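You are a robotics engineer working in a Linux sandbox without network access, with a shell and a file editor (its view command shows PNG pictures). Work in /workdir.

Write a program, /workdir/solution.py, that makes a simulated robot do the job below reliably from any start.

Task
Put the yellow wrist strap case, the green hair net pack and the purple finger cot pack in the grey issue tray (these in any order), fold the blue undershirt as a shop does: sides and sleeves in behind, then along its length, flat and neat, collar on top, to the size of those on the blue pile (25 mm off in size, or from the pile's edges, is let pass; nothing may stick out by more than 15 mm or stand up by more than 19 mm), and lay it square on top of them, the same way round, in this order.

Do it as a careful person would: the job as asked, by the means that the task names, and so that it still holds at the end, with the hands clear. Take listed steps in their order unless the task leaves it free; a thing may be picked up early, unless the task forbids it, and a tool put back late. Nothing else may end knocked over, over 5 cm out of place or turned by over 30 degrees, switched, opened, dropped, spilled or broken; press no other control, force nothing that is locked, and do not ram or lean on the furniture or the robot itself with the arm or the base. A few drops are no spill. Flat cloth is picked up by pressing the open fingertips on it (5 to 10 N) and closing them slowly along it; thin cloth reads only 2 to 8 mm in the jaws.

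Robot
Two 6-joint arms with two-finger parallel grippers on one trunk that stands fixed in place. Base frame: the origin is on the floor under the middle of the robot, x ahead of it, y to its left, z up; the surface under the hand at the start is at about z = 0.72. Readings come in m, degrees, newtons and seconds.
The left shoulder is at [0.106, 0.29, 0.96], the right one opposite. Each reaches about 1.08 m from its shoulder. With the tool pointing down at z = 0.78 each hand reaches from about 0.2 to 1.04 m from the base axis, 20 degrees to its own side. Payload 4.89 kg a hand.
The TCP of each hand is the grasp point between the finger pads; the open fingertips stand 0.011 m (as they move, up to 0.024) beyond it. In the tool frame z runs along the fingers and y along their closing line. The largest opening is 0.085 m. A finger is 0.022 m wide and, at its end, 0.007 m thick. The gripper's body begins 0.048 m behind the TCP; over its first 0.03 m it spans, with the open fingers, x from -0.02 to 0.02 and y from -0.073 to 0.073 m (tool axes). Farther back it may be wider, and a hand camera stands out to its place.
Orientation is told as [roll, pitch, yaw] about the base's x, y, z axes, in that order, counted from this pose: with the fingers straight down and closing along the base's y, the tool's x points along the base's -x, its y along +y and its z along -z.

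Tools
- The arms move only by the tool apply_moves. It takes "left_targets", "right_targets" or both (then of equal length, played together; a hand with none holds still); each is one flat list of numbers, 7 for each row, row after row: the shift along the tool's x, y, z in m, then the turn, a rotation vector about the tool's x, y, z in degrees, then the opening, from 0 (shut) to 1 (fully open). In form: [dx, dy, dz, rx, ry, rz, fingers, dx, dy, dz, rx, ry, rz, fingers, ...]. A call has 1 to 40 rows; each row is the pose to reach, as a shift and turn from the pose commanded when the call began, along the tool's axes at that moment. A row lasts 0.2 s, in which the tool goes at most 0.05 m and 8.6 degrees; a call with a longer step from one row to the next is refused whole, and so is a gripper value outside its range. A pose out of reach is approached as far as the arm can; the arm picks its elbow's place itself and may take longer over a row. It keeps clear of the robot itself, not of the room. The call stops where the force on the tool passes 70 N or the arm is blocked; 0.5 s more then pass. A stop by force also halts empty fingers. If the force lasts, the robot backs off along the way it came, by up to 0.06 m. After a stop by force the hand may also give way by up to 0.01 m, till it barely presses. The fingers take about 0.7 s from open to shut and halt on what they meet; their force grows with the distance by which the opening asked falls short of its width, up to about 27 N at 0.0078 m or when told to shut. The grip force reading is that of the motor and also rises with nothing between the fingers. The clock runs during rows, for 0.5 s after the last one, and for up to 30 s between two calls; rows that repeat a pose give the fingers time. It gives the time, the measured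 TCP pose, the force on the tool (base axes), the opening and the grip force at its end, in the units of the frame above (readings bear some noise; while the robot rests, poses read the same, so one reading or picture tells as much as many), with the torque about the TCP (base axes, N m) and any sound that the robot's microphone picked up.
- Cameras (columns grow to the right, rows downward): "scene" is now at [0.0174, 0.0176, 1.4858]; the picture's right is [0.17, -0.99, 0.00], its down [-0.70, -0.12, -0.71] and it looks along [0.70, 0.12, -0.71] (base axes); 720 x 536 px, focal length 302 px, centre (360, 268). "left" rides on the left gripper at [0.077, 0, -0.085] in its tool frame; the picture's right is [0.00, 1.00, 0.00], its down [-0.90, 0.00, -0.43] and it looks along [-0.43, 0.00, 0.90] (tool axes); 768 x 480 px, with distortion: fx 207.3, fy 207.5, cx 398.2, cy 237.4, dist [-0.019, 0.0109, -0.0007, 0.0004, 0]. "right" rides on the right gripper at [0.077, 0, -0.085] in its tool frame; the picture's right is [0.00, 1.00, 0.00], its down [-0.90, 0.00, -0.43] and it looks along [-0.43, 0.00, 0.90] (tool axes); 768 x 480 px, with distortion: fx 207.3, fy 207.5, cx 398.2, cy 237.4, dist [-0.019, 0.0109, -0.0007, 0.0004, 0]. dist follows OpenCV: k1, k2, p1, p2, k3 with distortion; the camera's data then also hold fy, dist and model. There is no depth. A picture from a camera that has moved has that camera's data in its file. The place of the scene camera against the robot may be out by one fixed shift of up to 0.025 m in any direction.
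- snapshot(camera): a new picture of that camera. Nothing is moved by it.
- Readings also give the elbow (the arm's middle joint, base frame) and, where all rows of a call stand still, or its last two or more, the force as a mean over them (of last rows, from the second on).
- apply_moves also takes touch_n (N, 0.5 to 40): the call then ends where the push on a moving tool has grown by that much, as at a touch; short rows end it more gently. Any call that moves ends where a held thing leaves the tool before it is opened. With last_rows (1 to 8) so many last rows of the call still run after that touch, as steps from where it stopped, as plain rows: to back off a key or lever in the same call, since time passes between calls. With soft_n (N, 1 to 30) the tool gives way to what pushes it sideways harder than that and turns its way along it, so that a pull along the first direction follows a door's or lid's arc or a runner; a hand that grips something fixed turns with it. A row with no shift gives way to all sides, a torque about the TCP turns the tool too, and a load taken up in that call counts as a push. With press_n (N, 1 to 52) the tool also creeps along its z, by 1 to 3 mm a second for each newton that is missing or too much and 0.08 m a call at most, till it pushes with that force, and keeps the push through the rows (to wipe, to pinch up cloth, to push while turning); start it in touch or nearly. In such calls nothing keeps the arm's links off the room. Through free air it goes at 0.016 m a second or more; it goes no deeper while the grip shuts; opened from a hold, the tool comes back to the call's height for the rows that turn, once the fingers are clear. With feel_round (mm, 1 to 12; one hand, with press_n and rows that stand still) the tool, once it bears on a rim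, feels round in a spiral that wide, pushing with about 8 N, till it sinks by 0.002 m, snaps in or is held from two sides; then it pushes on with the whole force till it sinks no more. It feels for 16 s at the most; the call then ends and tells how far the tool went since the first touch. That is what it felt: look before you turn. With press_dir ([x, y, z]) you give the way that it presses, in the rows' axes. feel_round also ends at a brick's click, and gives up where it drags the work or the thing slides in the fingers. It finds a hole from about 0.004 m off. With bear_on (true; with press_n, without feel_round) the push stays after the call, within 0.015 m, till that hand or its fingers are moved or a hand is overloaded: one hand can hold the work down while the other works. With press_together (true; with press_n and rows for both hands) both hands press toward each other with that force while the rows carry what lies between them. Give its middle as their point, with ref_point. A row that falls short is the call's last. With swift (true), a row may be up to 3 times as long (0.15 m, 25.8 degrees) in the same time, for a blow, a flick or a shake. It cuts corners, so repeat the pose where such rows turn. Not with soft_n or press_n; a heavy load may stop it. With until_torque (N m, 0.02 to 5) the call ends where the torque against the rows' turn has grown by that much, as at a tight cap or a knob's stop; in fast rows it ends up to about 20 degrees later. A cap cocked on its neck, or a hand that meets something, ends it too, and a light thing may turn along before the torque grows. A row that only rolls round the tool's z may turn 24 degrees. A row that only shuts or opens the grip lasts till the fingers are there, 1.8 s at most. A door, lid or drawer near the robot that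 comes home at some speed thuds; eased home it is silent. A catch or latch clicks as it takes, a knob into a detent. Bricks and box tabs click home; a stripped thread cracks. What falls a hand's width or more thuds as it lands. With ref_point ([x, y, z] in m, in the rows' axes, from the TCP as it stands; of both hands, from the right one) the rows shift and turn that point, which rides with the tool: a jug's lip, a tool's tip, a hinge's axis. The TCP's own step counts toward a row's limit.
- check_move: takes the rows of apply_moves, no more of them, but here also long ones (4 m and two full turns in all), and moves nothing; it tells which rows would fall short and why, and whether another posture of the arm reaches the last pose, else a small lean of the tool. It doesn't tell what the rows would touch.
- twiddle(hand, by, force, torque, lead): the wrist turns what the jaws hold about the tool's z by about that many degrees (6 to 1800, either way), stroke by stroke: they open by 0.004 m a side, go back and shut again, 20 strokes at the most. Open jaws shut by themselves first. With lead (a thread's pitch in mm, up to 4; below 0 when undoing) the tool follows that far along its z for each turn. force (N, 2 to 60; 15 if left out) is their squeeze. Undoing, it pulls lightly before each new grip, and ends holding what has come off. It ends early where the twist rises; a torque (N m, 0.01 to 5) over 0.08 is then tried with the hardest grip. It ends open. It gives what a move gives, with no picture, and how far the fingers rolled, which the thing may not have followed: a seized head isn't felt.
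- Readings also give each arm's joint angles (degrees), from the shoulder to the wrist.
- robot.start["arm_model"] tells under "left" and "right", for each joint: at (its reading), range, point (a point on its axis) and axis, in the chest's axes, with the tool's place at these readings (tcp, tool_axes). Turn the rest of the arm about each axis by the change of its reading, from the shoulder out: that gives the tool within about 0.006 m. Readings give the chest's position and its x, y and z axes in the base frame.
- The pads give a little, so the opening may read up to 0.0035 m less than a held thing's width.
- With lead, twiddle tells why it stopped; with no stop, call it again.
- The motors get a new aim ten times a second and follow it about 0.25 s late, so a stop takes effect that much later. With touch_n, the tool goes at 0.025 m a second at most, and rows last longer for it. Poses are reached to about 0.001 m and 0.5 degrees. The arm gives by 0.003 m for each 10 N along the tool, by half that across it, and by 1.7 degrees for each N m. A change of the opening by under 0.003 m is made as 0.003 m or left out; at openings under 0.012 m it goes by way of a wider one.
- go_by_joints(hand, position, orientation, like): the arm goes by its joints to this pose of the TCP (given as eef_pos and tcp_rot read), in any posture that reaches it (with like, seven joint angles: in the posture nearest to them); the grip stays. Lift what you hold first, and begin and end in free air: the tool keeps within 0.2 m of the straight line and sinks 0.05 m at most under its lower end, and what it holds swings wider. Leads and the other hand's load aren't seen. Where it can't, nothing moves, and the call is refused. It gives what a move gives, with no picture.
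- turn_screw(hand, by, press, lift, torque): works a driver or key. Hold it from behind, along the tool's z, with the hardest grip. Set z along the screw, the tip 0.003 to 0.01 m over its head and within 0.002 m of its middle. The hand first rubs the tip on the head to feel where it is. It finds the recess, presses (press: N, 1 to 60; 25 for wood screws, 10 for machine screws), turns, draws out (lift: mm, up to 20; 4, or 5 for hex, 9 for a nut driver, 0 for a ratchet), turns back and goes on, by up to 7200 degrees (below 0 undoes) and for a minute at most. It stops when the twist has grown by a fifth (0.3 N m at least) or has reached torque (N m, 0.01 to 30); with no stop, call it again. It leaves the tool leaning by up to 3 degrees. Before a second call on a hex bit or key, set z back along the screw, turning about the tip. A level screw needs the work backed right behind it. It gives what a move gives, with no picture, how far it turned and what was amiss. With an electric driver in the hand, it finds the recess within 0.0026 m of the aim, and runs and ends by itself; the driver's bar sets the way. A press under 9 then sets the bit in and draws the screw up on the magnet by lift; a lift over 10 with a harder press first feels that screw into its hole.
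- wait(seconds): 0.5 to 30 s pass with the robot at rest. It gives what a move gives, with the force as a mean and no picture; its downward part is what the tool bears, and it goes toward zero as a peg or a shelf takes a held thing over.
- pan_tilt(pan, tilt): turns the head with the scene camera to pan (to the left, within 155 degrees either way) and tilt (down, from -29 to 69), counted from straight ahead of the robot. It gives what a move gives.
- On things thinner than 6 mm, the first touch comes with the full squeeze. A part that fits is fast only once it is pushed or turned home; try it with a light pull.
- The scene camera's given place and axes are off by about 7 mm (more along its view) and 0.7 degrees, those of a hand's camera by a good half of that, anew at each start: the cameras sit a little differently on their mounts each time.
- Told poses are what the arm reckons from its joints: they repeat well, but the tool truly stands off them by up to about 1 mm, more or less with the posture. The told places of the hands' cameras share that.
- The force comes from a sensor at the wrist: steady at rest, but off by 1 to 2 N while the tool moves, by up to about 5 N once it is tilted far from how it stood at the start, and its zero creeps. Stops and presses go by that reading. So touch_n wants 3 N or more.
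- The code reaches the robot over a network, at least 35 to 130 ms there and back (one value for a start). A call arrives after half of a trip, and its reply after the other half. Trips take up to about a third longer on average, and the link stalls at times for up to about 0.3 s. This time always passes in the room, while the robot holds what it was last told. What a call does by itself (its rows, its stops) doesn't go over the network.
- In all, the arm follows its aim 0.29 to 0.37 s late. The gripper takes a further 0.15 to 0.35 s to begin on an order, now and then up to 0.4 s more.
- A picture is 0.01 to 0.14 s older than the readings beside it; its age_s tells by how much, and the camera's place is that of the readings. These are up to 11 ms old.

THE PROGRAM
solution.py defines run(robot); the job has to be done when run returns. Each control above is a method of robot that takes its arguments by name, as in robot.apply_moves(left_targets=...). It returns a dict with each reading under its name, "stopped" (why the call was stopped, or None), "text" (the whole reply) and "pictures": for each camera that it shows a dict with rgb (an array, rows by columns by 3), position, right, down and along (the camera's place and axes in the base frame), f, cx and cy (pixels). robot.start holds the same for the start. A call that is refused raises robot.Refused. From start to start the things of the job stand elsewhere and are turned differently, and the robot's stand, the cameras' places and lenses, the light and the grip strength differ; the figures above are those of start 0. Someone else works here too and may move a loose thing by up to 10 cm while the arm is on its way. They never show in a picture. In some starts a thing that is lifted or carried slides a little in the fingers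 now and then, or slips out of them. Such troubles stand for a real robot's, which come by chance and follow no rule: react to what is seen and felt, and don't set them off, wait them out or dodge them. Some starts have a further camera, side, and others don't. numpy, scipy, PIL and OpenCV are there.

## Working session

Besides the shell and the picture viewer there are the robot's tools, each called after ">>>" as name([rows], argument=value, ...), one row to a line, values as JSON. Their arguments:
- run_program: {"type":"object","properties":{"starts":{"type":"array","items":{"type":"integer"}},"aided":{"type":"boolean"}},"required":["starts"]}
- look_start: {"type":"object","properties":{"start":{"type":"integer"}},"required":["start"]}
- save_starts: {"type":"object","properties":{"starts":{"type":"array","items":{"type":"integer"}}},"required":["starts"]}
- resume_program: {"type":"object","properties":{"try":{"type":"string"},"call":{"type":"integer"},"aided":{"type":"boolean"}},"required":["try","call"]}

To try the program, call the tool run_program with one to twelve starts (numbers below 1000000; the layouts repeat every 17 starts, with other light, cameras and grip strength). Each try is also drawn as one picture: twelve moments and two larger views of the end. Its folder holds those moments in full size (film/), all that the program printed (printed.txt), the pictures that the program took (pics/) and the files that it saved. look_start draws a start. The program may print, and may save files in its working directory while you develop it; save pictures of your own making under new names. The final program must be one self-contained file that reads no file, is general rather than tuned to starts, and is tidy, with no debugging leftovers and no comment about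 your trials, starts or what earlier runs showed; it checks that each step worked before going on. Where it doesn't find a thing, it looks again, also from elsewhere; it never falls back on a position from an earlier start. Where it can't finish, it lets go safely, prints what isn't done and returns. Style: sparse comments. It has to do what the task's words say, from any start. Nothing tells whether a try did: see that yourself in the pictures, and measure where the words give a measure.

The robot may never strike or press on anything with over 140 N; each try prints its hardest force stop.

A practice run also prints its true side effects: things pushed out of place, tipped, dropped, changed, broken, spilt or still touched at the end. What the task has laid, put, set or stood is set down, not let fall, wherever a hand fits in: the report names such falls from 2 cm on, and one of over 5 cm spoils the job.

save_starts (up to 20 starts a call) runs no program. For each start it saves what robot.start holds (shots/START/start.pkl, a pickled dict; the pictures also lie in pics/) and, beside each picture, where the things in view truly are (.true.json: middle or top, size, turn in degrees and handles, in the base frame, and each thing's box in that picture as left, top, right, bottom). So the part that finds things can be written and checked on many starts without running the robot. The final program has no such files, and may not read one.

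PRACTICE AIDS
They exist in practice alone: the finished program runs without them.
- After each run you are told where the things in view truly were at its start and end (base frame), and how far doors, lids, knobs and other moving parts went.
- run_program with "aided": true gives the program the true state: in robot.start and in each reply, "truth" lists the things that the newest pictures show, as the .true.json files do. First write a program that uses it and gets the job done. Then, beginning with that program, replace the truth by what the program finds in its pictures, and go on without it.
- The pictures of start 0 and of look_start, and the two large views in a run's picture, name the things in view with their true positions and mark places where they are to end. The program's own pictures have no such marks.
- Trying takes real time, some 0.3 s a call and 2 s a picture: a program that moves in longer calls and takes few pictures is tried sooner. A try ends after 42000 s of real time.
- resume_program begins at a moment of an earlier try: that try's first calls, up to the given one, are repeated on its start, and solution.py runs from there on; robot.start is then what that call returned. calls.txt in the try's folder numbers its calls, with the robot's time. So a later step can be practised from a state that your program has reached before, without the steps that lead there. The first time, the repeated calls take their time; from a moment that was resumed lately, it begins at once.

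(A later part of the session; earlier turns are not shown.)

```bash
cd /workdir; cat parts/b_see.py
```

```text
# ---------------------------------------------------------------- pictures

# Ranges of ln(B/R) and of ln(G/sqrt(RB)) after white balance.
HUES = {
    "blue": ((0.25, 1.3), (-0.16, 0.2)),
    "yellow": ((-9.0, -0.55), (0.05, 9.0)),
    "green": ((-0.4, 9.0), (0.24, 9.0)),
    "purple": ((0.0, 9.0), (-9.0, -0.22)),
}
PACKS = ("yellow", "green", "purple")
PACK_HEIGHT, TRAY_HEIGHT, TRAY_FLOOR = 0.028, 0.035, 0.004
TOP_SEAM = 0.33
BALL = np.vstack([CUBE / 3 ** 0.5, np.eye(3), -np.eye(3)]) * 1.2


def disc(radius):
    return cv2.getStructuringElement(cv2.MORPH_ELLIPSE, (2 * radius + 1,) * 2)


def grown(mask, radius):
    return cv2.dilate(mask.astype(np.uint8), disc(radius)) > 0


def opened(mask, radius):
    return cv2.morphologyEx(mask.astype(np.uint8), cv2.MORPH_OPEN, disc(radius)) > 0


def blobs(mask, least):
    """The connected parts of at least that many pixels, the largest first."""
    count, labels, stats, _ = cv2.connectedComponentsWithStats(mask.astype(np.uint8))
    order = sorted(range(1, count), key=lambda i: -stats[i, cv2.CC_STAT_AREA])
    return [labels == i for i in order if stats[i, cv2.CC_STAT_AREA] >= least]


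def border(mask):
    contours, _ = cv2.findContours(mask.astype(np.uint8), cv2.RETR_EXTERNAL, cv2.CHAIN_APPROX_NONE)
    return max(contours, key=cv2.contourArea)[:, 0]


def hull(points):
    return points[cv2.convexHull(points.astype(np.float32), returnPoints=False)[:, 0]]


def outside(polygon, points):
    """How far the points lie outside a convex, counter-clockwise polygon."""
    sides = np.roll(polygon, -1, axis=0) - polygon
    normals = sides[:, ::-1] * [1, -1] / np.linalg.norm(sides, axis=1, keepdims=True).clip(1e-9)
    return (points @ normals.T - (polygon * normals).sum(axis=1)).max(axis=-1)


class Box:
    """Stands on the table; its length runs along the heading `yaw`."""

    def __init__(self, x, y, yaw, length, width, height):
        self.xy, self.yaw, self.length, self.width, self.height = np.array([x, y]), yaw, length, width, height

    @classmethod
    def around(cls, points, height):
        (x, y), (a, b), yaw = cv2.minAreaRect((points * 1000).astype(np.float32))
        return cls(x / 1000, y / 1000, wrap(yaw + 90 * (b > a), 180), max(a, b) / 1000, min(a, b) / 1000, height)

    def point(self, along, aside):
        return self.xy + along * direction(self.yaw) + aside * direction(self.yaw + 90)

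    def corners(self):
        return np.array([self.point(a * self.length / 2, b * self.width / 2) for a, b, _ in CUBE[:4]])

    def outside(self, points):
        return outside(self.corners(), np.asarray(points)[..., :2])

    def shadow(self, eye):
        """What the box hides of the table from that eye."""
        foot = self.corners()
        return hull(np.vstack([foot, eye[:2] + (foot - eye[:2]) * eye[2] / (eye[2] - self.height)]))


class Camera:
    """A picture and the place it was taken from; `shift` and `spin`, in the camera's axes, correct that place."""

    def __init__(self, arms, name, picture, shift=np.zeros(3), spin=np.zeros(3)):
        self.arms, self.name, self.picture = arms, name, picture
        self.rgb = cv2.GaussianBlur(np.float32(picture["rgb"]), (0, 0), 0.6) + 2
        self.axes = np.array([picture[k] for k in ("right", "down", "along")]) @ arms.frame
        self.eye = arms.local(picture["position"]) + shift @ self.axes
        self.axes = Rotation.from_rotvec(spin).as_matrix().T @ self.axes

    def project(self, points):
        c = self.picture
        q = (points - np.float32(self.eye)) @ np.float32(self.axes.T)
        x, y = (np.clip(q[..., i] / q[..., 2].clip(0.003), -6, 6) for i in (0, 1))
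        k1, k2, p1, p2, k3 = [0.0] * 5 if c.get("dist") is None else c["dist"]
        r = np.minimum(x * x + y * y, 6)
        x, y = x * k + 2 * p1 * x * y + p2 * (r + 2 * x * x), y * k + 2 * p2 * x * y + p1 * (r + 2 * y * y)
        return np.stack([c["f"] * x + c["cx"], (c.get("fy") or c["f"]) * y + c["cy"]], -1).astype(np.float32)

    def mount_error(self):
        """The shift that makes the outline of the hand's own open fingertips fit its picture."""
        pose = self.arms.measured(self.name)
        half, tip = pose.width / 2, tip_drop(TOOL_DOWN, pose.width)
        pad = np.array([[0.011, half + 0.007, tip], [0.011, half, tip], [-0.011, half, tip],
                        [-0.011, half, tip - 0.035]])
        rim = np.linspace(pad[:-1], pad[1:], 8, axis=1)[:, 1:-1]
        rim = pose.p + np.vstack([rim, rim * [1, -1, 1]]) @ pose.axes.T
        sides = self.project(rim[:, -1]) - self.project(rim[:, 0])
        normals = np.array([across(unit(v)) * (1 if i < 3 else -1) for i, v in enumerate(sides)])
        slope = np.dstack(np.gradient(cv2.GaussianBlur(np.sqrt(self.rgb.max(axis=2)), (0, 0), 1.2))[::-1])
        best = np.zeros(3)
        for step in (0.0015, 0.0003):
            shifts = best + np.mgrid[-7:8, -7:8, -7:8].reshape(3, -1).T * step
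            pixels = self.project(rim.reshape(-1, 3) - (shifts @ self.axes)[:, None])
            rise = cv2.remap(slope, pixels, None, cv2.INTER_LINEAR) * np.repeat(normals, rim.shape[1], axis=0)
            best = shifts[rise.sum(axis=(1, 2)).argmax()]
        return best

    def robot_mask(self):
        mask = np.zeros(self.rgb.shape[:2], np.uint8)
        solids = []
        for hand in HANDS:
            pose = self.arms.measured(hand)
            slack = 0.0 if hand == self.name else 0.008 if self.name in HANDS else 0.03
            solids += pose.solids(slack)
            balls = self.arms.balls(hand, pose)
            for ball in [] if balls is None else balls[:60 if hand == self.name else 90]:
                solids.append(ball[:3] + BALL * (ball[3] + slack))
        for solid in solids:
            if (solid.mean(axis=0) - self.eye) @ self.axes[2] > 0.01:
                cv2.fillConvexPoly(mask, hull(self.project(solid)).astype(np.int32), 1)
        return mask


class View:
    """A picture, redrawn as a map of the table, or of the plane at the height `floor`."""

    def __init__(self, camera, x=(-0.1, 0.76), y=(-1.0, 0.8), step=0.002, floor=0.0):
        self.camera, self.eye, self.step = camera, camera.eye - floor * UP, step
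        self.corner = np.array([x[0], y[0]])
        self.grid = np.stack(np.meshgrid(np.arange(*x, step), np.arange(*y, step)), -1).astype(np.float32)
        pixels = camera.project(np.insert(self.grid, 2, floor, axis=2))
        self.seen = cv2.remap(1 - camera.robot_mask(), pixels, None, cv2.INTER_NEAREST) > 0
        rgb = cv2.remap(camera.rgb, pixels, None, cv2.INTER_LINEAR, borderMode=cv2.BORDER_REPLICATE)
        bright = rgb[::4, ::4][self.seen[::4, ::4]]
        if len(bright) < 100:
            raise Trouble(f"the {camera.name} camera does not see the table")
        bright = bright[bright.min(axis=1) >= np.percentile(bright.min(axis=1), 65)]
        self.rgb = rgb / np.median(bright, axis=0)
        red, green, blue = cv2.split(np.log(cv2.GaussianBlur(self.rgb, (0, 0), 0.7)))
        self.cool, self.verdant = blue - red, green - (red + blue) / 2
        self.light = self.rgb.mean(axis=2)

    def mask(self, colour):
        (a, b), (c, d) = HUES[colour]
        return self.seen & (a < self.cool) & (self.cool < b) & (c < self.verdant) & (self.verdant < d) & (self.light > 0.1)

    def sample(self, image, points):
        cells = (np.asarray(points) - self.corner) / self.step
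        return ndimage.map_coordinates(np.float32(image), np.moveaxis(cells[..., ::-1], -1, 0), order=1)

    def behind(self, xy, height):
        """Where on the map a point at that height shows."""
        return self.eye[:2] + (xy - self.eye[:2]) / (1 - height / self.eye[2])

    def before(self, xy, height):
        return self.eye[:2] + (xy - self.eye[:2]) * (1 - height / self.eye[2])

    def outline(self, mask):
        """The mask's border on the table, and where it is a true edge of the thing."""
        cells = border(mask)
        return self.corner + cells * self.step, ~grown(~self.seen, 2)[cells[:, 1], cells[:, 0]]

    def covered_by(self, box, margin):
        return outside(box.shadow(self.eye), self.grid) < margin

    def fit_box(self, mask, height):
        """The box whose outline the mask shows, and the misfit."""
        solid = cv2.fillConvexPoly(np.zeros(mask.shape, np.uint8), hull(np.argwhere(mask)[:, ::-1]), 1)
        points, true = self.outline((solid > 0) & self.seen)
        if true.mean() < 0.85:
            return None, math.inf
        guess = Box.around(self.before(points, height / 2), height)

        def misfit(values):
            return outside(Box(*values, height).shadow(self.eye), points[true][::2]) + self.step / 2

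        fit = min((optimize.least_squares(misfit, start, loss="soft_l1", f_scale=0.002,
                                          x_scale=[1, 1, 1000, 1, 1], max_nfev=30)
                   for start in ([*guess.xy, guess.yaw + spin, guess.length, guess.width]
                                 for spin in (0, 45, 90, -45))), key=lambda fit: fit.cost)
        return Box.around(Box(*fit.x, height).corners(), height), float(np.abs(fit.fun).mean())

    def sharpen(self, box, image, reach):
        """Moves each side of the box's top to where the image rises most steeply outward."""
        offsets, fits = np.arange(-reach, reach, 0.0005), []
        for yaw in box.yaw + np.arange(-5, 5.1, 0.5):
            strength, ends = 0.0, []
            for k, (size, span) in enumerate([(box.length, box.width), (box.width, box.length)] * 2):
                normal = direction(yaw + 90 * k)
                side = box.xy + np.linspace(-0.4, 0.4, 25)[:, None] * span * across(normal)
                points = self.behind(side + (size / 2 + offsets)[:, None, None] * normal, box.height)
                rise = ndimage.gaussian_filter1d(self.sample(image, points), 2, axis=0, order=1)
                rise = (rise * (self.sample(self.seen, points).min(axis=0) > 0.5)).mean(axis=1) - 1e-6 * np.abs(offsets)
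                strength += rise.max()
                ends.append(size / 2 + offsets[rise.argmax()])
            xy = box.xy + (direction(yaw) * (ends[0] - ends[2]) + direction(yaw + 90) * (ends[1] - ends[3])) / 2
            fits.append((strength, Box(*xy, yaw, ends[0] + ends[2], ends[1] + ends[3], box.height)))
        return max(fits, key=lambda fit: fit[0])[1]


def find_edge(view, headings):
    """A table's edge: its strength, the heading of its inward normal and its offset along that."""
    things = grown(opened(view.mask("blue"), 2), 8)
    level = cv2.GaussianBlur(np.where(view.seen & ~things, view.rgb.min(axis=2), np.nan), (0, 0), 1.2)
    slope = np.nan_to_num(np.stack(np.gradient(level)[::-1], -1))
    strong = np.linalg.norm(slope, axis=2) > 0.006
    points, slope = view.grid[strong], slope[strong]
    best = (0.0, None, None)
    for angle in headings:
        depth, rise = points @ direction(angle), slope @ direction(angle)
        votes = ndimage.gaussian_filter1d(np.histogram(depth, 2000, (-1, 1), weights=rise)[0], 3)
        best = max(best, (votes.max(), angle, votes.argmax() / 1000 - 0.9995), key=lambda b: b[0])
    return best


def find_pack(view, colour):
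    mask = view.mask(colour) & (view.grid[..., 0] > (0.007 if colour == "green" else -0.05))
    for blob in blobs(grown(mask, 2), 0.0008 / view.step ** 2)[:3]:
        box, misfit = view.fit_box(blob & mask, PACK_HEIGHT)
        if misfit < 0.004 and 0.055 < box.length < 0.11 and 0.018 < box.width < 0.068:
            return box
    return None


def find_tray(view):
    table = cv2.medianBlur(np.uint8(np.where(view.seen & (view.grid[..., 0] > 0), view.light, 1).clip(0, 2) * 120), 151)
    dark = view.seen & (view.light * 120 < 0.6 * table) & (view.grid[..., 0] > 0.01)
    for colour in HUES:
        dark &= ~grown(opened(view.mask(colour), 2), 8 if colour == "blue" else 2) & ~view.mask(colour)
    dark = opened(dark, 1)
    for blob in blobs(grown(dark, 3), 1500)[:5]:
        box, misfit = view.fit_box(blob & dark, TRAY_HEIGHT)
        if misfit < 0.006 and 0.17 < box.length < 0.26 and 0.11 < box.width < 0.18:
            return view.sharpen(box, np.log(np.minimum(view.rgb.max(axis=2), 0.85)), 0.02)
    return None


def find_pile(view, height, near=None):
    """The pile's top shirt, headed toward its collar."""
    blue = view.mask("blue") & (not near or view.covered_by(near, 0.03))
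    fits = [view.fit_box(grown(blob, 4) & blue, height) for blob in blobs(opened(ndimage.binary_fill_holes(blue), 8), 10000)]
    box, misfit = min(fits + [(None, math.inf)], key=lambda fit: fit[1])
    if misfit > 0.004:
        return None
    rough = np.abs(ndimage.gaussian_laplace(view.light, 1.5))
    patch = np.mgrid[0.012:0.06:0.002, -0.06:0.06:0.002].reshape(2, -1).T
    ends = np.array([[box.point(end * (box.length / 2 - a), b) for a, b in patch] for end in (1, -1)])
    marks = view.sample(rough, view.behind(ends, height)).mean(axis=1)
    box.yaw = wrap(box.yaw + 180 * marks.argmax())
    return box


class Outline:
    """The outline of the shirt on the table, clockwise."""

    def __init__(self, view, pile):
        parts = blobs(opened(view.mask("blue"), 1) & ~view.covered_by(pile, 0.014), 0.015 / view.step ** 2)
        if not parts:
            raise Trouble("the shirt is not to be seen")
        self.view, self.mask = view, ndimage.binary_fill_holes(parts[0])
        points, true = view.outline(self.mask)
        self.points = view.before(ndimage.gaussian_filter1d(points, 1, axis=0, mode="wrap"), 0.004)[true]
        if len(self.points) < 100:
            raise Trouble("the shirt is hidden")

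    def extreme(self, angle):
        return self.points[(self.points @ direction(angle)).argmax()]

    def inward(self, point, radius=0.05):
        """The heading from a point of the outline into the cloth."""
        near = self.mask & (np.linalg.norm(self.view.grid - point, axis=2) < radius)
        return heading(self.view.grid[near].mean(axis=0) - point)

    def edge(self, point, angle):
        """Where the outline is last crossed on the way from a point along a heading."""
        way, offsets = direction(angle), self.points - point
        ahead = offsets[np.abs(offsets @ across(way)) < 0.005] @ way
        if not len(ahead):
            raise Trouble("an edge of the shirt is not to be seen")
        return point + ahead.max() * way

    def inside(self, point, inward, depth):
        """The place that deep inside the edge which runs by the point."""
        return self.edge(point + 0.05 * inward, heading(-inward)) + depth * inward

    def shoulders(self):
        """The near and far corner beside the collar, once both sides are folded in."""
        top = self.extreme(90)[1]
        x = self.points[self.points[:, 1] > top - 0.1, 0].mean()
        upper, lower = (np.array([self.edge(np.array([x, y]), angle) for angle in (180, 0)]) for y in (top - 0.08, top - 0.19))
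        along = unit((upper - lower).sum(axis=0))
        return upper + np.outer((self.points @ along).max() - 0.03 - upper @ along, along)

    def sleeve(self, angle):
        """The tip of the sleeve that points along the heading, and the end of its top seam at the neck."""
        points = np.roll(self.points, -(self.points @ direction(angle)).argmax(), axis=0)
        reach = np.maximum.accumulate(np.linalg.norm(points - points[0], axis=1))
        options = [i for i in np.flatnonzero(np.abs(reach - TOP_SEAM + 0.02) < 0.065) if i < len(points) - 12]
        if not options:
            raise Trouble("no sleeve lies spread out")
        neck = max(options, key=lambda i: (points[i] - points[i - 12]) @ across(unit(points[i + 12] - points[i - 12])))
        bulge = (points[:neck] - points[0]) @ across(unit(points[neck] - points[0]))
        if bulge.min() < -0.02 or bulge.max() > 0.05:
            raise Trouble("no sleeve lies spread out")
        return points[0], points[neck]
```

```bash
cd /workdir; cat parts/d_bench.py
```

```text
# ---------------------------------------------------------------- the bench

EYE = np.array([0.077, 0.0, -0.085])
LOOK_LEANS = (10, -5, 20, 30, 40, 50)


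class Bench:
    """Finds the table, the tray and the pile, and points the cameras."""

    def __init__(self, robot):
        self.robot, self.arms = robot, Arms(robot)
        self.mount = {h: [Camera(self.arms, h, robot.start["pictures"][h]).mount_error()] for h in HANDS}
        self.left_end = self.tray = self.pile = None

    def look(self, name, **window):
        picture = self.robot.snapshot(camera=name)["pictures"][name]
        return View(Camera(self.arms, name, picture, *self.mount.get(name, ())), **window)

    def calibrate(self, hand, xy, height=0.4):
        """Finds the tilt of a hand's camera from two pictures of one place, taken a third of a turn apart."""
        arms, maps = self.arms, []
        turns = [tool(arms.bearing(hand, xy) + spin) for spin in (-60, 60)]
        poses = [Pose(at(xy, height) - axes @ EYE, axes, JAW) for axes in turns]
        if not all(arms.reaches(hand, pose) for pose in poses):
            return
        for pose in poses:
            arms.travel({hand: pose})
            arms.level(1)
            arms.play()
            view = self.look(hand, x=xy[0] + SPAN * 0.18, y=xy[1] + SPAN * 0.18, step=0.001)
            maps.append(np.float32(ndimage.gaussian_laplace(view.light, 3) * ~grown(~view.seen, 12)))
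        moved = (np.array(cv2.minMaxLoc(cv2.matchTemplate(maps[0], maps[1][25:-25, 25:-25], cv2.TM_CCORR))[3]) - 25) / 1000
        error = turns[1][:, :2] @ np.linalg.solve((turns[0] - turns[1])[:2, :2], moved)
        spin, camera = np.cross(UP, error) / pose.p[2], view.camera
        self.mount[hand] = [self.mount[hand][0] + camera.axes @ np.cross(spin, camera.eye - pose.p), camera.axes @ spin]

    def vantage(self, hand, xy, height=0.44, leans=LOOK_LEANS, other=None):
        """A pose from which the hand's camera has xy in the part of its picture that is free of fingers."""
        arms = self.arms
        for lean in leans:
            for yaw in (0, arms.bearing(hand, xy)):
                axes = tool(yaw, lean)
                eye = at(xy - direction(yaw) * height * math.tan(math.radians(lean + 10)), height)
                pose = Pose(eye - axes @ EYE, axes, JAW)
                if arms.reaches(hand, pose) and arms.gap({hand: pose, OTHER[hand]: other or arms.pose(OTHER[hand])}) > 0.018:
                    return pose
        raise Trouble(f"the {hand} camera cannot be brought to look at {np.round(xy, 2)}")

    def look_at(self, hand, xy, height=0.44, leans=LOOK_LEANS, alone=False, **window):
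        """Looks with a hand's camera; with `alone`, the other hand goes out of the way."""
        goals = {OTHER[hand]: self.resting(OTHER[hand])} if alone else {}
        goals[hand] = self.vantage(hand, np.array(xy), height, leans, goals.get(OTHER[hand]))
        self.arms.travel(goals)
        self.arms.level(1)
        self.arms.play()
        return self.look(hand, **window)

    def resting(self, hand):
        base = self.arms.base[hand][:2]
        way = np.array([0.1, self.left_end - (0.25 if hand == "left" else 1.15)]) - base
        xy = base + unit(way) * np.clip(norm(way), 0.45, 0.55)
        return Pose(at(xy, 0.33), tool(heading(way), 10), JAW)

    def find_table(self):
        arms = self.arms
        for name in ("right", "left", "scene"):
            view = self.look(name, x=(-0.1, 1.1), y=(-0.9, 0.7))
            strength, angle, depth = find_edge(view, np.arange(-70, 70, 0.5))
            if strength > 12:
                break
        else:
            raise Trouble("the table's edge is not to be seen")
        arms.set_frame(arms.origin + at(direction(angle) * depth, 0), turn(UP, angle))
        for name in ("right", "scene", "left"):
            strength, _, offset = find_edge(self.look(name, x=(0.0, 0.6), y=(0.2, 0.9)), [-90])
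            if strength > 3.5:
                self.left_end, arms.walls = -offset, 0.04 * SPAN - offset - [TABLE_WIDTH, 0]
                return
        raise Trouble("the table's left end is not to be seen")

    def find_pile(self):
        arms = self.arms
        arms.travel({"left": self.resting("left")})
        for xy in ([0.3, self.left_end - 1.0], [0.4, self.left_end - 1.1], [0.35, self.left_end - 0.8]):
            pile = find_pile(self.look_at("right", xy, 0.55), 0.05)
            if pile:
                break
        else:
            raise Trouble("the pile is not to be seen")
        axes = tool(arms.bearing("right", pile.xy))
        arms.travel({"right": Pose(at(pile.point(-0.05, 0), 0.12), axes, 0.03)})
        arms.play()
        arms.move("right", by=-0.09 * UP, speed=0.2)
        arms.play(touch_n=3)
        pile.height = arms.measured("right").p[2] - tip_drop(axes, 0.03)
        arms.move("right", by=0.06 * UP)
        self.pile = pile
        self.calibrate("right", pile.point(-0.1, 0.07))
        self.calibrate("left", np.array([min(0.1, arms.base["left"][0] + 0.75), self.left_end - 0.25]))
        self.measure_pile()

    def measure_pile(self):
        for height in (0.44, 0.55):
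            pile = find_pile(self.look_at("right", self.pile.xy + [0.06, 0], height, alone=True), self.pile.height, self.pile)
            if pile:
                self.pile = pile
                return
        raise Trouble("the pile cannot be measured")


# ---------------------------------------------------------------- packs

class Packs:
    """Puts the three packs in the tray."""

    def __init__(self, bench):
        self.bench, self.arms = bench, bench.arms
        self.area = np.array([0.28, bench.left_end - 0.27])
        self.hand = min(HANDS, key=lambda h: norm(self.area - self.arms.base[h][:2]))
        self.found = {}

    def take_stock(self):
        """Finds the tray and the packs that are not in it, or that lie in the way of the others there."""
        bench, tray, stowed, astray, self.found = self.bench, None, set(), {}, {}
        for offset, height in (([0, 0], 0.46), ([0.15, 0], 0.36), ([-0.1, 0], 0.33), ([0.05, -0.15], 0.4)):
            view = bench.look_at(self.hand, self.area + offset, height, y=(bench.left_end - 0.8, bench.left_end))
            tray = find_tray(view) or tray
            for colour in set(PACKS) - stowed:
                if tray and (view.mask(colour) & (tray.outside(view.before(view.grid, 0.03)) < -0.008)).sum() > 60:
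                    stowed.add(colour)
                pack = find_pack(view, colour)
                if pack and tray and tray.outside(pack.corners()).max() > 0.01:
                    self.found[colour] = pack
                elif pack and tray and norm(pack.xy - self.slot(colour, tray)) > 0.015:
                    astray[colour] = pack
            missing = [colour + " pack" for colour in PACKS if colour not in stowed | set(self.found)]
            if not missing:
                bench.tray, self.found = tray, self.found and (astray or self.found)
                return
        raise Trouble("not to be seen: " + (", ".join(missing) if tray else "the tray"))

    def stow(self):
        bench, other = self.bench, OTHER[self.hand]
        self.arms.travel({other: bench.vantage(other, self.area - [0, 0.45]) if other == "right" else bench.resting(other)})
        for _ in range(14):
            self.take_stock()
            xy = bench.tray.xy
            bench.tray = find_tray(bench.look_at(self.hand, xy, 0.3, y=xy[1] + SPAN * 0.25)) or bench.tray
            if not self.found:
                self.arms.travel({self.hand: bench.resting(self.hand)})
                return
            self.carry(max(self.found, key=lambda colour: self.room(colour)))
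        raise Trouble("the packs do not stay in the tray")

    def room(self, colour):
        """Free space for the fingers beside a pack."""
        pack = self.found[colour]
        others = [box for name, box in self.found.items() if name != colour]
        sides = [pack.point(a, b) for a in SPAN * 0.015 for b in SPAN * pack.width / 2]
        return min(np.abs(box.outside(sides)).min() for box in others + [self.bench.tray])

    def slot(self, colour, tray):
        """Two packs lie side by side in the tray's near half, the widest one behind them."""
        far = np.sign(direction(tray.yaw) @ (tray.xy - self.arms.base[self.hand][:2]))
        along, aside = {"yellow": (0.048, 0.0), "green": (-0.046, 0.0262), "purple": (-0.047, -0.0312)}[colour]
        return tray.point(far * along, far * aside)

    @staticmethod
    def hold(xy, yaw, lean, width):
        axes = tool(yaw, lean)
        return Pose(at(xy, 0.019) - 0.012 * axes[:, 2], axes, width)

    def plan(self, colour):
        """The grip's yaw at the pack and at the tray, and its lean."""
        arms, hand, pack, tray = self.arms, self.hand, self.found[colour], self.bench.tray
        for lean in (0, 12, 22, -25, -35, -45):
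            options = []
            for pick in (pack.yaw, pack.yaw + 180):
                for place in (tray.yaw, tray.yaw + 180):
                    poses = [self.hold(pack.xy, pick, lean, JAW), self.hold(self.slot(colour, tray), place, lean, JAW)]
                    rolls = [arms.roll(hand, pose) for pose in poses]
                    if all(arms.reaches(hand, pose.but(by=UP * z)) for pose in poses for z in (-0.01, 0.1)):
                        options.append((abs(rolls[0] - rolls[1]) + abs(rolls[0]) / 2, pick, place, lean))
            if options:
                return min(options)[1:]
        raise Trouble(f"the {colour} pack or its place in the tray is out of reach")

    def pick(self, colour):
        arms, hand = self.arms, self.hand
        for _ in range(3):
            pack, (yaw, place, lean) = self.found[colour], self.plan(colour)
            pose = self.hold(pack.xy, yaw, lean, JAW)
            arms.travel({hand: pose.but(by=-0.085 * pose.axes[:, 2])})
            arms.level(1)
            arms.play()
            view = self.bench.look(hand, x=pack.xy[0] + SPAN * 0.17, y=pack.xy[1] + SPAN * 0.17, step=0.001)
            seen = find_pack(view, colour)
            if not seen:
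                return None
            self.found[colour] = seen
            if norm(seen.xy - pack.xy) < 0.015 and abs(wrap(seen.yaw - yaw, 180)) < 12:
                break
        else:
            return None
        opening = min(JAW, seen.width + 2 * np.clip(self.room(colour) - 0.014, 0.005, 0.012))
        pose = self.hold(seen.xy, yaw + wrap(seen.yaw - yaw, 180), lean, opening)
        arms.go({hand: pose.but(by=0.028 * UP)}, 0.2, rows=3)
        arms.play()
        arms.go({hand: pose}, 0.2)
        if arms.play(touch_n=6):
            arms.move(hand, by=0.05 * UP)
            return self.nudge(colour)
        arms.move(hand, width=seen.width - 0.008)
        arms.move(hand, rows=1)
        arms.play()
        return (place, lean) if self.holding() else self.let_go(opening)

    def holding(self):
        return self.arms.width(self.hand) > self.arms.pose(self.hand).width + 0.0015

    def let_go(self, opening):
        self.arms.move(self.hand, width=opening)
        self.arms.move(self.hand, rows=1)
        self.arms.move(self.hand, by=0.06 * UP, speed=0.15)
        self.arms.play()

    def carry(self, colour):
        arms, hand, bench = self.arms, self.hand, self.bench
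        grip = self.pick(colour)
        if not grip:
            return
        origin, opening = arms.pose(hand), arms.width(hand) + 0.007
        goal = self.hold(self.slot(colour, bench.tray), *grip, origin.width).but(by=TRAY_FLOOR * UP)
        arms.move(hand, by=0.046 * UP, speed=0.15)
        for place in (goal, origin):
            arms.move(hand, rows=1)
            arms.go({hand: place.but(at(place.p, origin.p[2] + 0.046))}, 0.24)
            arms.play()
            if not self.holding():
                break
            if place is goal and self.tray_moved():
                continue
            arms.move(hand, by=at(-self.slide(colour, place), 0))
            arms.move(hand, at(arms.pose(hand).p, place.p[2] + 0.005), speed=0.2)
            if not arms.play(touch_n=3):
                arms.move(hand, by=-0.005 * UP)
                break
            if place is origin or arms.pose(hand).p[2] < place.p[2] + 0.02:
                arms.move(hand, by=-0.003 * UP)
                break
            arms.move(hand, at(place.p, origin.p[2] + 0.046))
        self.let_go(opening)

    def slide(self, colour, place):
        """How far the pack that hangs over its place has slid in the fingers."""
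        pack, xy, along = self.found[colour], (place.p + 0.012 * place.axes[:, 2])[:2], unit(place.axes[:2, 0])
        view = self.bench.look(self.hand, x=xy[0] + SPAN * 0.1, y=xy[1] + SPAN * 0.1, step=0.001, floor=0.046)
        seen = view.grid[opened(view.mask(colour), 2)] @ along
        due = Box(*xy, heading(along), pack.length, pack.width, PACK_HEIGHT).shadow(view.eye) @ along
        return along * (np.clip(seen.max() - due.max(), -0.03, 0.03) if len(seen) else 0.0)

    def nudge(self, colour):
        """Slides a pack that the fingers cannot get around, with their tips on its top."""
        arms, hand, pack, tray = self.arms, self.hand, self.found[colour], self.bench.tray
        others = [box for box in (*self.found.values(), tray) if box is not pack]
        way = pack.xy - min(others, key=lambda box: box.outside(pack.xy)).xy
        if tray.outside(pack.xy) < 0:
            way = self.slot(colour, tray) - pack.xy
        poses = [self.hold(pack.xy, arms.bearing(hand, pack.xy), lean, 0.012) for lean in (0, 15, 30)]
        pose = next((pose for pose in poses if arms.reaches(hand, pose.but(by=0.1 * UP))), poses[-1])
        arms.travel({hand: pose.but(by=0.07 * UP)})
        arms.play()
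        arms.go({hand: pose.but(by=0.01 * UP)}, 0.2)
        if arms.play(touch_n=3):
            arms.move(hand, by=-0.001 * UP)
            arms.move(hand, by=at(unit(way) * min(norm(way), 0.03), 0), speed=0.05)
        arms.move(hand, by=0.05 * UP)

    def tray_moved(self):
        """Whether the other hand's camera sees bare table where the tray's floor should be."""
        tray = self.bench.tray
        view = self.bench.look(OTHER[self.hand], y=(tray.xy[1] - 0.6, tray.xy[1] + 0.2))
        bare = opened(view.seen & (view.light > 0.8), 10)
        return (bare & (tray.outside(view.grid) < -0.005)).sum() * view.step ** 2 > 0.0015
```

```bash
cd /workdir; cat parts/e_cloth.py
```

```text
# ---------------------------------------------------------------- handling cloth

PRESS, GIVE = 8.0, 0.0003
FINGERTIP = 0.024
EXTRA_TILTS = sorted(itertools.product(itertools.product((0, -12, 12, -26, 26), repeat=2), repeat=2), key=norm)


class Hands:
    """Picks up, carries and lets go of cloth. Points are those of the fingertips."""

    def __init__(self, arms):
        self.arms = arms

    def tip(self, hand):
        pose = self.arms.pose(hand)
        return pose.p + FINGERTIP * pose.axes[:, 2]

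    def span(self):
        return norm(self.tip("left") - self.tip("right"))

    def yaw(self, hand):
        return self.arms.pose(hand).yaw()

    def eased(self, hand, tip, axes, width):
        """The pose with the fingertips there that leans the least from these axes, or None."""
        outward = at(direction(self.arms.bearing(hand, tip)), 0)
        for lean in sorted(range(-48, 91, 3), key=abs):
            leaning = turn(np.cross(outward, UP), lean) @ axes
            pose = Pose(tip - FINGERTIP * leaning[:, 2], leaning, width)
            if leaning[2, 2] < tip[2] - 0.5 and all(self.arms.reaches(hand, pose.but(by=m * outward)) for m in SPAN * 0.012):
                return pose
        return None

    def carrying(self, hand, tip, yaw, tilt=(0.0, 0.0), width=0.0):
        """`tilt` tips the fingers that way by that many degrees, as far as the walls allow."""
        for aside in (0, 15, 30, 45) if np.abs(self.arms.walls - tip[1]).min() < 0.4 else (0,):
            lean = np.add(tilt, [0, aside * SIDE[hand]])
            pose = self.eased(hand, np.array(tip), turn(at(-across(lean), 0), norm(lean)) @ tool(yaw), width)
            if pose:
                return pose
        return None

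    def haul(self, goals, speed=0.24):
        """Queues straight moves, raised where they pass the tray or the pile."""
        arms = self.arms
        if None in goals.values():
            raise Trouble("the hands do not reach far enough to handle the shirt")
        arms.level()
        first = len(arms.queue["left"])
        arms.go(goals, speed)
        for hand in goals:
            arms.queue[hand][first:] = map(self.raised, arms.queue[hand][first:])

    def raised(self, pose):
        return pose.but(by=max(0.0, self.arms.overlap(pose, 1.5) + 0.004) * UP)

    def carry(self, left, right, speed=0.24, tilt=0.0, splay=0.0):
        """Moves both hands, their jaws square to the line between them, tipped forward and inward."""
        line, best = heading(np.subtract(right, left)), (-math.inf, {"left": None})

        @functools.cache
        def option(hand, extra):
            pose = self.carrying(hand, left if hand == "left" else right, self.yaw(hand) + wrap(line - self.yaw(hand), 90),
                                 tilt * direction(line + 90) + splay * SIDE[hand] * direction(line) + extra)
            return pose and self.raised(pose)

        for extras in EXTRA_TILTS:
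            poses = {h: option(h, extra) for h, extra in zip(HANDS, extras)}
            if all(poses.values()):
                best = max(best, (self.arms.gap(poses), poses), key=lambda b: b[0])
            if best[0] > 0.025:
                break
        self.haul(best[1], speed)

    def free(self, hand, pose):
        return self.arms.reaches(hand, pose.but(by=-0.01 * UP)) and self.arms.overlap(pose) < 0.008

    def touching(self, hand, xy, yaw, width, floor=0.0):
        for spin, lean in itertools.product((0, 25, -25, 50, -50, 90), (0, 10, -10, 20, -20, 30, -30, 40, -40)):
            axes = tool(yaw + spin, lean)
            pose = Pose(at(xy - 0.02 * axes[:2, 2], floor - 0.0005 + tip_drop(axes, width)), axes, width)
            if self.free(hand, pose):
                return pose
        raise Trouble(f"the {hand} hand cannot get at the cloth at {np.round(xy, 2)}")

    def descend(self, poses):
        arms = self.arms
        arms.go({h: pose.but(by=0.008 * UP) for h, pose in poses.items()}, 0.16)
        arms.go(poses)

    def pinch(self, poses):
        """Presses the open fingertips on flat cloth and shuts them along it."""
        arms = self.arms
        arms.travel({h: pose.but(by=0.085 * UP) for h, pose in poses.items()})
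        self.descend(poses)
        for _ in range(5):
            arms.play()
            missing = {h: PRESS - arms.force(h)[2] for h in poses}
            pressed = {h: arms.pose(h).but(by=-GIVE * missing[h] * UP) for h in poses}
            if max(missing.values()) < 3:
                break
            arms.go(pressed)
        for part in (0.8, 0.5, 0.0) if max(pose.width for pose in poses.values()) > 0.052 else (0.0,):
            for hand, pose in pressed.items():
                rise = tip_drop(pose.axes, pose.width * part) - tip_drop(pose.axes, pose.width)
                arms.move(hand, pose.p + rise * UP, width=pose.width * part)
        self.check(poses)

    def scooping(self, hand, corner, headings, depth=0.04, thickness=0.005, floor=0.0):
        """Ways in which one fingertip stays on the cloth while the other sweeps its corner up against it."""
        ways = []
        for rank, inward in enumerate(headings):
            for lean in (0, 10, -10, 20, -20):
                poses = []
                for width in np.linspace(depth + 0.012, 0.7 * thickness, 5):
                    tilt = math.degrees(math.asin(min(thickness / width, 0.57)))
                    cos, sin = direction(tilt)
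                    axes = turn(at(direction(inward - 90), 0), tilt) @ tool(wrap(inward + 90, 180), lean)
                    middle = at(corner + direction(inward) * (depth - width * cos / 2),
                                floor - 0.0015 + (0.007 + width / 2) * sin + 0.011 * abs(axes[2, 0]))
                    poses.append(Pose(middle - tip_drop(TOOL_DOWN, width) * axes[:, 2], axes, width))
                upright = self.carrying(hand, middle + 0.006 * UP, poses[0].yaw(), lean * direction(poses[0].yaw()))
                if upright and all(self.free(hand, pose) for pose in poses):
                    poses[-1].width = 0.0
                    ways.append((abs(lean) + 12 * rank, [poses[0].but(by=0.07 * UP)] + poses + [upright]))
        if not ways:
            raise Trouble(f"the {hand} hand cannot get at the corner at {np.round(corner, 2)}")
        return ways

    def scoop(self, options):
        """One hand after the other scoops and stands upright again, in ways that leave room between the arms."""
        arms = self.arms

        def cost(choice):
            poses, gap = {h: arms.pose(h) for h in HANDS} | {h: way[0] for h, (_, way) in zip(options, choice)}, 0.03
            for hand, (_, way) in zip(options, choice):
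                for poses[hand] in (way[0], *way[-2:]):
                    gap = min(gap, arms.gap(poses))
            return sum(rank for rank, _ in choice) - 2000 * gap

        ways = {h: way for h, (_, way) in zip(options, min(itertools.product(*options.values()), key=cost))}
        arms.travel({h: way[0] for h, way in ways.items()})
        for hand, way in ways.items():
            self.descend({hand: way[1]})
            arms.level(1)
            for pose in way[2:-1]:
                arms.go({hand: pose}, rows=2)
            self.check([hand])
            arms.go({hand: way[-1]}, 0.2)
            arms.level()

    def check(self, hands=HANDS):
        """Runs what is queued, and makes sure that these hands hold cloth."""
        arms = self.arms
        stopped = arms.play()
        if max(map(arms.width, hands)) > 0.012:
            arms.level(2)
            arms.play()
        if stopped or min(map(arms.width, hands)) < 0.0008:
            raise Trouble("a move was stopped" if stopped else "the cloth is not in the jaws")

    def stretch(self, most):
        """Draws the hands apart till the cloth between them is taut; gives its length."""
        line = self.tip("left") - self.tip("right")
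        self.check()
        step = unit(line) * (most - norm(line)) / 2
        self.arms.go({h: self.arms.pose(h).but(by=step * SIDE[h]) for h in HANDS}, 0.2)
        self.arms.play(touch_n=3)
        return self.span()

    def tension(self):
        return (self.arms.force("right") - self.arms.force("left")) @ unit(self.tip("left") - self.tip("right")) / 2

    def release(self, hands=HANDS, width=0.035):
        arms = self.arms
        arms.level()
        arms.go({h: arms.pose(h).but(width=width) for h in hands})
        axes = {h: arms.pose(h).axes for h in hands}
        self.haul({h: self.eased(h, self.tip(h) + 0.05 * UP - 0.04 * axes[h][:, 2], axes[h], width)
                   or self.carrying(h, self.tip(h) + 0.08 * UP, self.yaw(h), width=width) for h in hands}, 0.2)
        arms.level()
```

```bash
cd /workdir; cat parts/f_shirt.py
```

```text
# ---------------------------------------------------------------- the shirt

HANG = 0.61
NECK_TO_FOLD, FLAP = 0.063, 0.097


class Shirt:
    """Spreads the shirt out along the table's front edge, collar to the left, folds it and lays it on the pile."""

    def __init__(self, bench):
        self.bench, self.arms, self.hands = bench, bench.arms, Hands(bench.arms)
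        self.arms.obstacles = [bench.tray, bench.pile]
        self.pile_y = bench.pile.corners()[:, 1].max()
        self.mid_y = min(self.pile_y + 0.41, bench.left_end - 0.42)

    def outline(self, hand, xy, height=0.4, alone=False):
        return Outline(self.bench.look_at(hand, xy, height, alone=alone), self.bench.pile)

    def line(self, span, x, z, speed=0.24, tilt=0.0, skew=(0.0, 0.0)):
        """Carries the cloth taut along the table's edge; `skew` sets the right hand farther and higher."""
        half = math.sqrt(span ** 2 - norm(skew) ** 2) / 2
        left = self.mid_y + (0.3 if z < 0.45 else 0.22)
        self.hands.carry([x, left, z], [x + skew[0], left - 2 * half, z + skew[1]], speed, tilt)

    def comb(self, span, x, z, skew=0.0):
        """Lets the cloth hang in front of the table and draws it up over the edge."""
        self.line(span, -0.05, 0.4, 0.45, skew=(0, skew))
        self.line(span, -0.08, 0.08, 0.45, skew=(0, skew))
        self.arms.level(1)
        self.line(span, 0.05, 0.05, skew=skew * direction(25))
        self.line(span, x, z, skew=skew * direction(25))
        self.hands.check()

    def trail(self, angle=120):
        """Lifts the shirt by its corner toward that heading and trails it to the left."""
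        hands = self.hands
        corner = self.outline("right", [0.25, self.pile_y + 0.25], 0.44, alone=True).extreme(angle)
        shirt = self.outline("left", corner + [0.03, 0.0], 0.33, alone=True)
        corner = shirt.extreme(angle)
        inward = shirt.inward(corner, 0.07)
        hands.pinch({"left": hands.touching("left", corner + 0.03 * direction(inward), wrap(inward, 180), 0.035, 0.003)})
        self.arms.move("left", by=0.1 * UP)
        hands.haul({"left": hands.carrying("left", [0.2, self.pile_y + 0.18, HANG + 0.15], -60)}, 0.5)
        self.arms.level(2)
        hands.check(["left"])
        hands.haul({"left": hands.carrying("left", [0.2, self.pile_y + 0.21, HANG], -60)}, 0.3)
        hands.haul({"left": hands.carrying("left", [0.2, self.mid_y + 0.29, HANG - 0.4], -90)}, 0.3)

    def take_diagonal(self, angle=-140):
        """Adds the trailing corner toward that heading and spreads the shirt between the two."""
        hands = self.hands
        corner = self.outline("right", [0.2, self.pile_y + 0.16], 0.36).extreme(angle)
        hands.scoop({"right": hands.scooping("right", corner, angle + np.array([190, 170, 210]))})
        self.arms.move("right", by=0.05 * UP)
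        self.line(0.6, 0.12, 0.52, 0.45)
        self.comb(hands.stretch(0.76) - 0.015, 0.44, 0.16)
        hands.haul({"left": hands.carrying("left", at(hands.tip("left")[:2] - [0.02, 0.1], 0.07), -90)})
        hands.release(["left"])

    def take_neck(self):
        """Changes the left hand's grip to the neck, above the right hand's hem corner, and lays the shirt out."""
        hands = self.hands
        tip, neck = self.outline("left", [0.2, self.mid_y + 0.03], 0.36).sleeve(210)
        seam = unit(tip - neck)
        xy = neck + 0.025 * seam + 0.016 * across(seam)
        hands.pinch({"left": hands.touching("left", xy, heading(hands.tip("right")[:2] - xy), 0.035)})
        hands.carry([0.17, self.mid_y + 0.07, 0.68], [0.25, self.mid_y - 0.17, 0.2], 0.45)
        self.arms.level(2)
        self.line(0.54, 0.12, 0.5, 0.45, skew=(0, 0.1))
        span = hands.stretch(0.7)
        self.comb(span - 0.01, 0.37, 0.07, np.interp(span, (0.56, 0.68), (0.03, 0.1)))
        hands.carry(at(hands.tip("left")[:2] - [0, 0.005], 0.045), at(hands.tip("right")[:2] + [0, 0.005], 0.03))
        hands.release()

    def fold_far_side(self):
        """Picks the shirt up along the near side's fold and lays it out on its other face, that side folded in."""
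        hands = self.hands
        shirt = self.outline("left", [0.24, self.mid_y + 0.2])
        tip, neck = shirt.sleeve(170)
        seam = unit(tip - neck)
        shoulder = shirt.inside(neck + 0.077 * seam, across(seam), 0.021)
        shirt = self.outline("right", [0.24, self.mid_y - 0.22])
        corner = shirt.extreme(240)
        side = unit(shirt.edge(corner + [0.1, 0.18], 180) - corner)
        hem = shirt.inside(corner - FLAP * across(side), side, 0.022)
        if not 0.5 < norm(shoulder - hem) < 0.64:
            raise Trouble("the shirt does not lie at its full length")
        hands.pinch({"left": hands.touching("left", shoulder, -90, 0.05),
                     "right": hands.touching("right", hem, heading(side), 0.07)})
        span = hands.span()
        self.line(span, 0.2, 0.2, 0.4)
        self.line(span + 0.02, 0.15, 0.52, 0.45)
        span = hands.stretch(span + 0.08) - 0.02
        self.comb(span, 0.44, 0.07)
        self.line(span - 0.025, 0.49, 0.05, tilt=-20)
        hands.release()

    def fold_near_side(self):
        """Draws the shirt to the table's edge by sleeve and hem corner, and folds them in."""
        hands = self.hands
        shirt = self.outline("left", [0.24, self.mid_y + 0.2])
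        sleeve, neck = shirt.sleeve(165)
        inward = shirt.inward(sleeve)
        shirt = self.outline("right", [0.28, self.mid_y - 0.22], 0.44)
        corner = shirt.extreme(230)
        top = neck - [NECK_TO_FOLD, 0.03]
        bottom = shirt.edge(corner + [0.2, 0.1], 0) - [self.bench.pile.width + 0.004, 0]
        hands.scoop({"left": hands.scooping("left", sleeve, [np.clip(inward, -35, -5)], 0.03),
                     "right": hands.scooping("right", corner, [35, 20, 5], 0.035)})
        over = across(unit(bottom - top))
        grips = np.array([hands.tip(h)[:2] for h in HANDS])
        flaps = (top - grips) @ over
        feet = grips + np.outer(flaps, over) + [0.015 - min(top[0], bottom[0]), 0]
        for part, rise, tilt in ((-1, 0, 20), (-0.55, 0.45, 10), (0.1, 0.65, 0), (0.65, 0.5, -20), (1, 0.03, -40)):
            hands.carry(*[at(foot + part * flap * over, 0.022 + rise * flap)
                          for foot, flap in zip(feet, flaps - [0.035 * (part > 0), 0])], 0.2, tilt)
        hands.check()
        hands.release()

    def fold_length(self):
        """Lays the hem on the shoulders, away from the tray; gives the shoulders' corners, near and far."""
        hands = self.hands
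        shoulders = self.outline("left", [0.18, self.mid_y + 0.22]).shoulders()
        shirt = self.outline("right", [0.18, self.mid_y - 0.22])
        hands.scoop({"left": hands.scooping("left", shirt.extreme(225), [55, 47], 0.038, 0.008),
                     "right": hands.scooping("right", shirt.extreme(-45), [125, 133, 150], 0.038, 0.008)})
        span = hands.span()
        length = norm(shoulders.mean(axis=0) - (hands.tip("left") + hands.tip("right"))[:2] / 2) - 0.024

        def hold(part, rise, tilt):
            line = unit(shoulders[1] - shoulders[0]) if part > 0.4 else direction(0)
            middle = shoulders.mean(axis=0) - (0.024 + (1 - part) * length) * across(line)
            hands.carry(*[at(middle + side * span / 2 * line, 0.005 + rise * length / 2) for side in SPAN], 0.24, tilt, 8)

        hold(0.25, 0.66, -10)
        for _ in range(3):
            room = shoulders[1, 1] - self.pile_y - 0.33
            shift = next((y for y in np.arange(max(0, shoulders[1, 1] - 0.3), room, 0.01)
                          if self.bench.tray.outside(shoulders[1] + [0.01, 0.02 - y]) > 0.075), room)
            if shift > 0.015:
                self.shift = getattr(self, "shift", 0) - shift
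                hold(0.39, 1.2, -10)
                shoulders = shoulders - [0, shift]
                hold(0.39, 1.25, -10)
            hold(0.47, 0.97, -10)
            hands.check()
            shoulders = Outline(self.bench.look("left"), self.bench.pile).shoulders()
            if shift <= 0.015:
                break
        for stage in ((0.56, 0.91, -15), (0.75, 0.62, -25), (0.91, 0.32, -35), (1, 0.08, -45)):
            hold(*stage)
        hands.check()
        hands.release()
        return shoulders

    def lay_on_pile(self, shoulders):
        """Turns the packet over by its shoulders and lays it on the pile."""
        hands, bench = self.hands, self.bench
        bench.measure_pile()
        pile = self.arms.obstacles[1] = bench.pile
        shirt = self.outline("left", shoulders.mean(axis=0) - [-0.04, 0.14], alone=True)
        packet = Box.around(shirt.view.before(shirt.points, 0.012), 0.03)
        along = across(unit(shoulders[1] - shoulders[0]))
        missing = HANDS
        for depth in (0.04, 0.052, 0.062):
            options = {}
            for hand in missing:
                inward = heading(-along) - 37 * SIDE[hand]
                inner = shoulders[int(hand == "left")] + depth * direction(inward)
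                reach = np.clip(norm(shirt.edge(inner, inward + 180) - inner), depth - 0.005, 0.07)
                options[hand] = hands.scooping(hand, inner - reach * direction(inward),
                                               inward + np.array([0, 15, -10]) * SIDE[hand], reach, 0.014)
            hands.scoop(options)
            missing = [h for h in HANDS if self.arms.width(h) < 0.006]
            if not missing:
                break
            hands.release(missing)
        else:
            raise Trouble("hem and shoulders do not come up together")
        grips = np.array([hands.tip(h)[:2] for h in HANDS])
        goals = np.array([pile.point(v @ along, -v @ across(along)) for v in grips - packet.xy])
        radius = (grips.mean(axis=0) - packet.xy) @ along + packet.length / 2
        span, turned = hands.span(), heading(goals[0] - goals[1])

        def hang(xy, z, line, tilt=0.0):
            hands.carry(at(xy + direction(line) * span / 2, z), at(xy - direction(line) * span / 2, z), 0.24, tilt, 15)

        line = heading(grips[0] - grips[1])
        for cos, sin in map(direction, (10, 25, 60, 90)):
            hang(grips.mean(axis=0) - radius * (1 - cos) * along, 0.01 + radius * sin, line)
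        hands.check()
        span -= np.clip((hands.tension() - 1.5) * 0.003, -0.004, 0.02)
        short = next((v for v in np.outer(np.arange(0, 0.3, 0.01), unit(pile.xy - goals[1]))
                      if hands.carrying("left", at(goals[0] + v * 0.95, 0.09), turned)), None)
        if short is None:
            raise Trouble("the left hand does not reach the pile")
        foot = goals.mean(axis=0) + short - (radius + 0.01) * direction(pile.yaw)
        hang(grips.mean(axis=0) - radius * along, radius + 0.1, line + 20)
        hang(foot, radius + 0.1, turned)
        self.arms.level(2)
        for cos, sin in map(direction, (85, 60, 35)):
            hang(foot + radius * cos * direction(pile.yaw), 0.01 + radius * sin, turned)
        hang(goals.mean(axis=0) + short, pile.height + 0.028, turned, -20)
        hands.check()
        hands.release(["left"])
        hands.haul({"right": hands.carrying("right", at(goals[1], pile.height + 0.028), hands.yaw("right"),
                                            30 * unit(pile.xy - goals[1]))}, 0.15)
        hands.check(["right"])
        hands.release(["right"])
```

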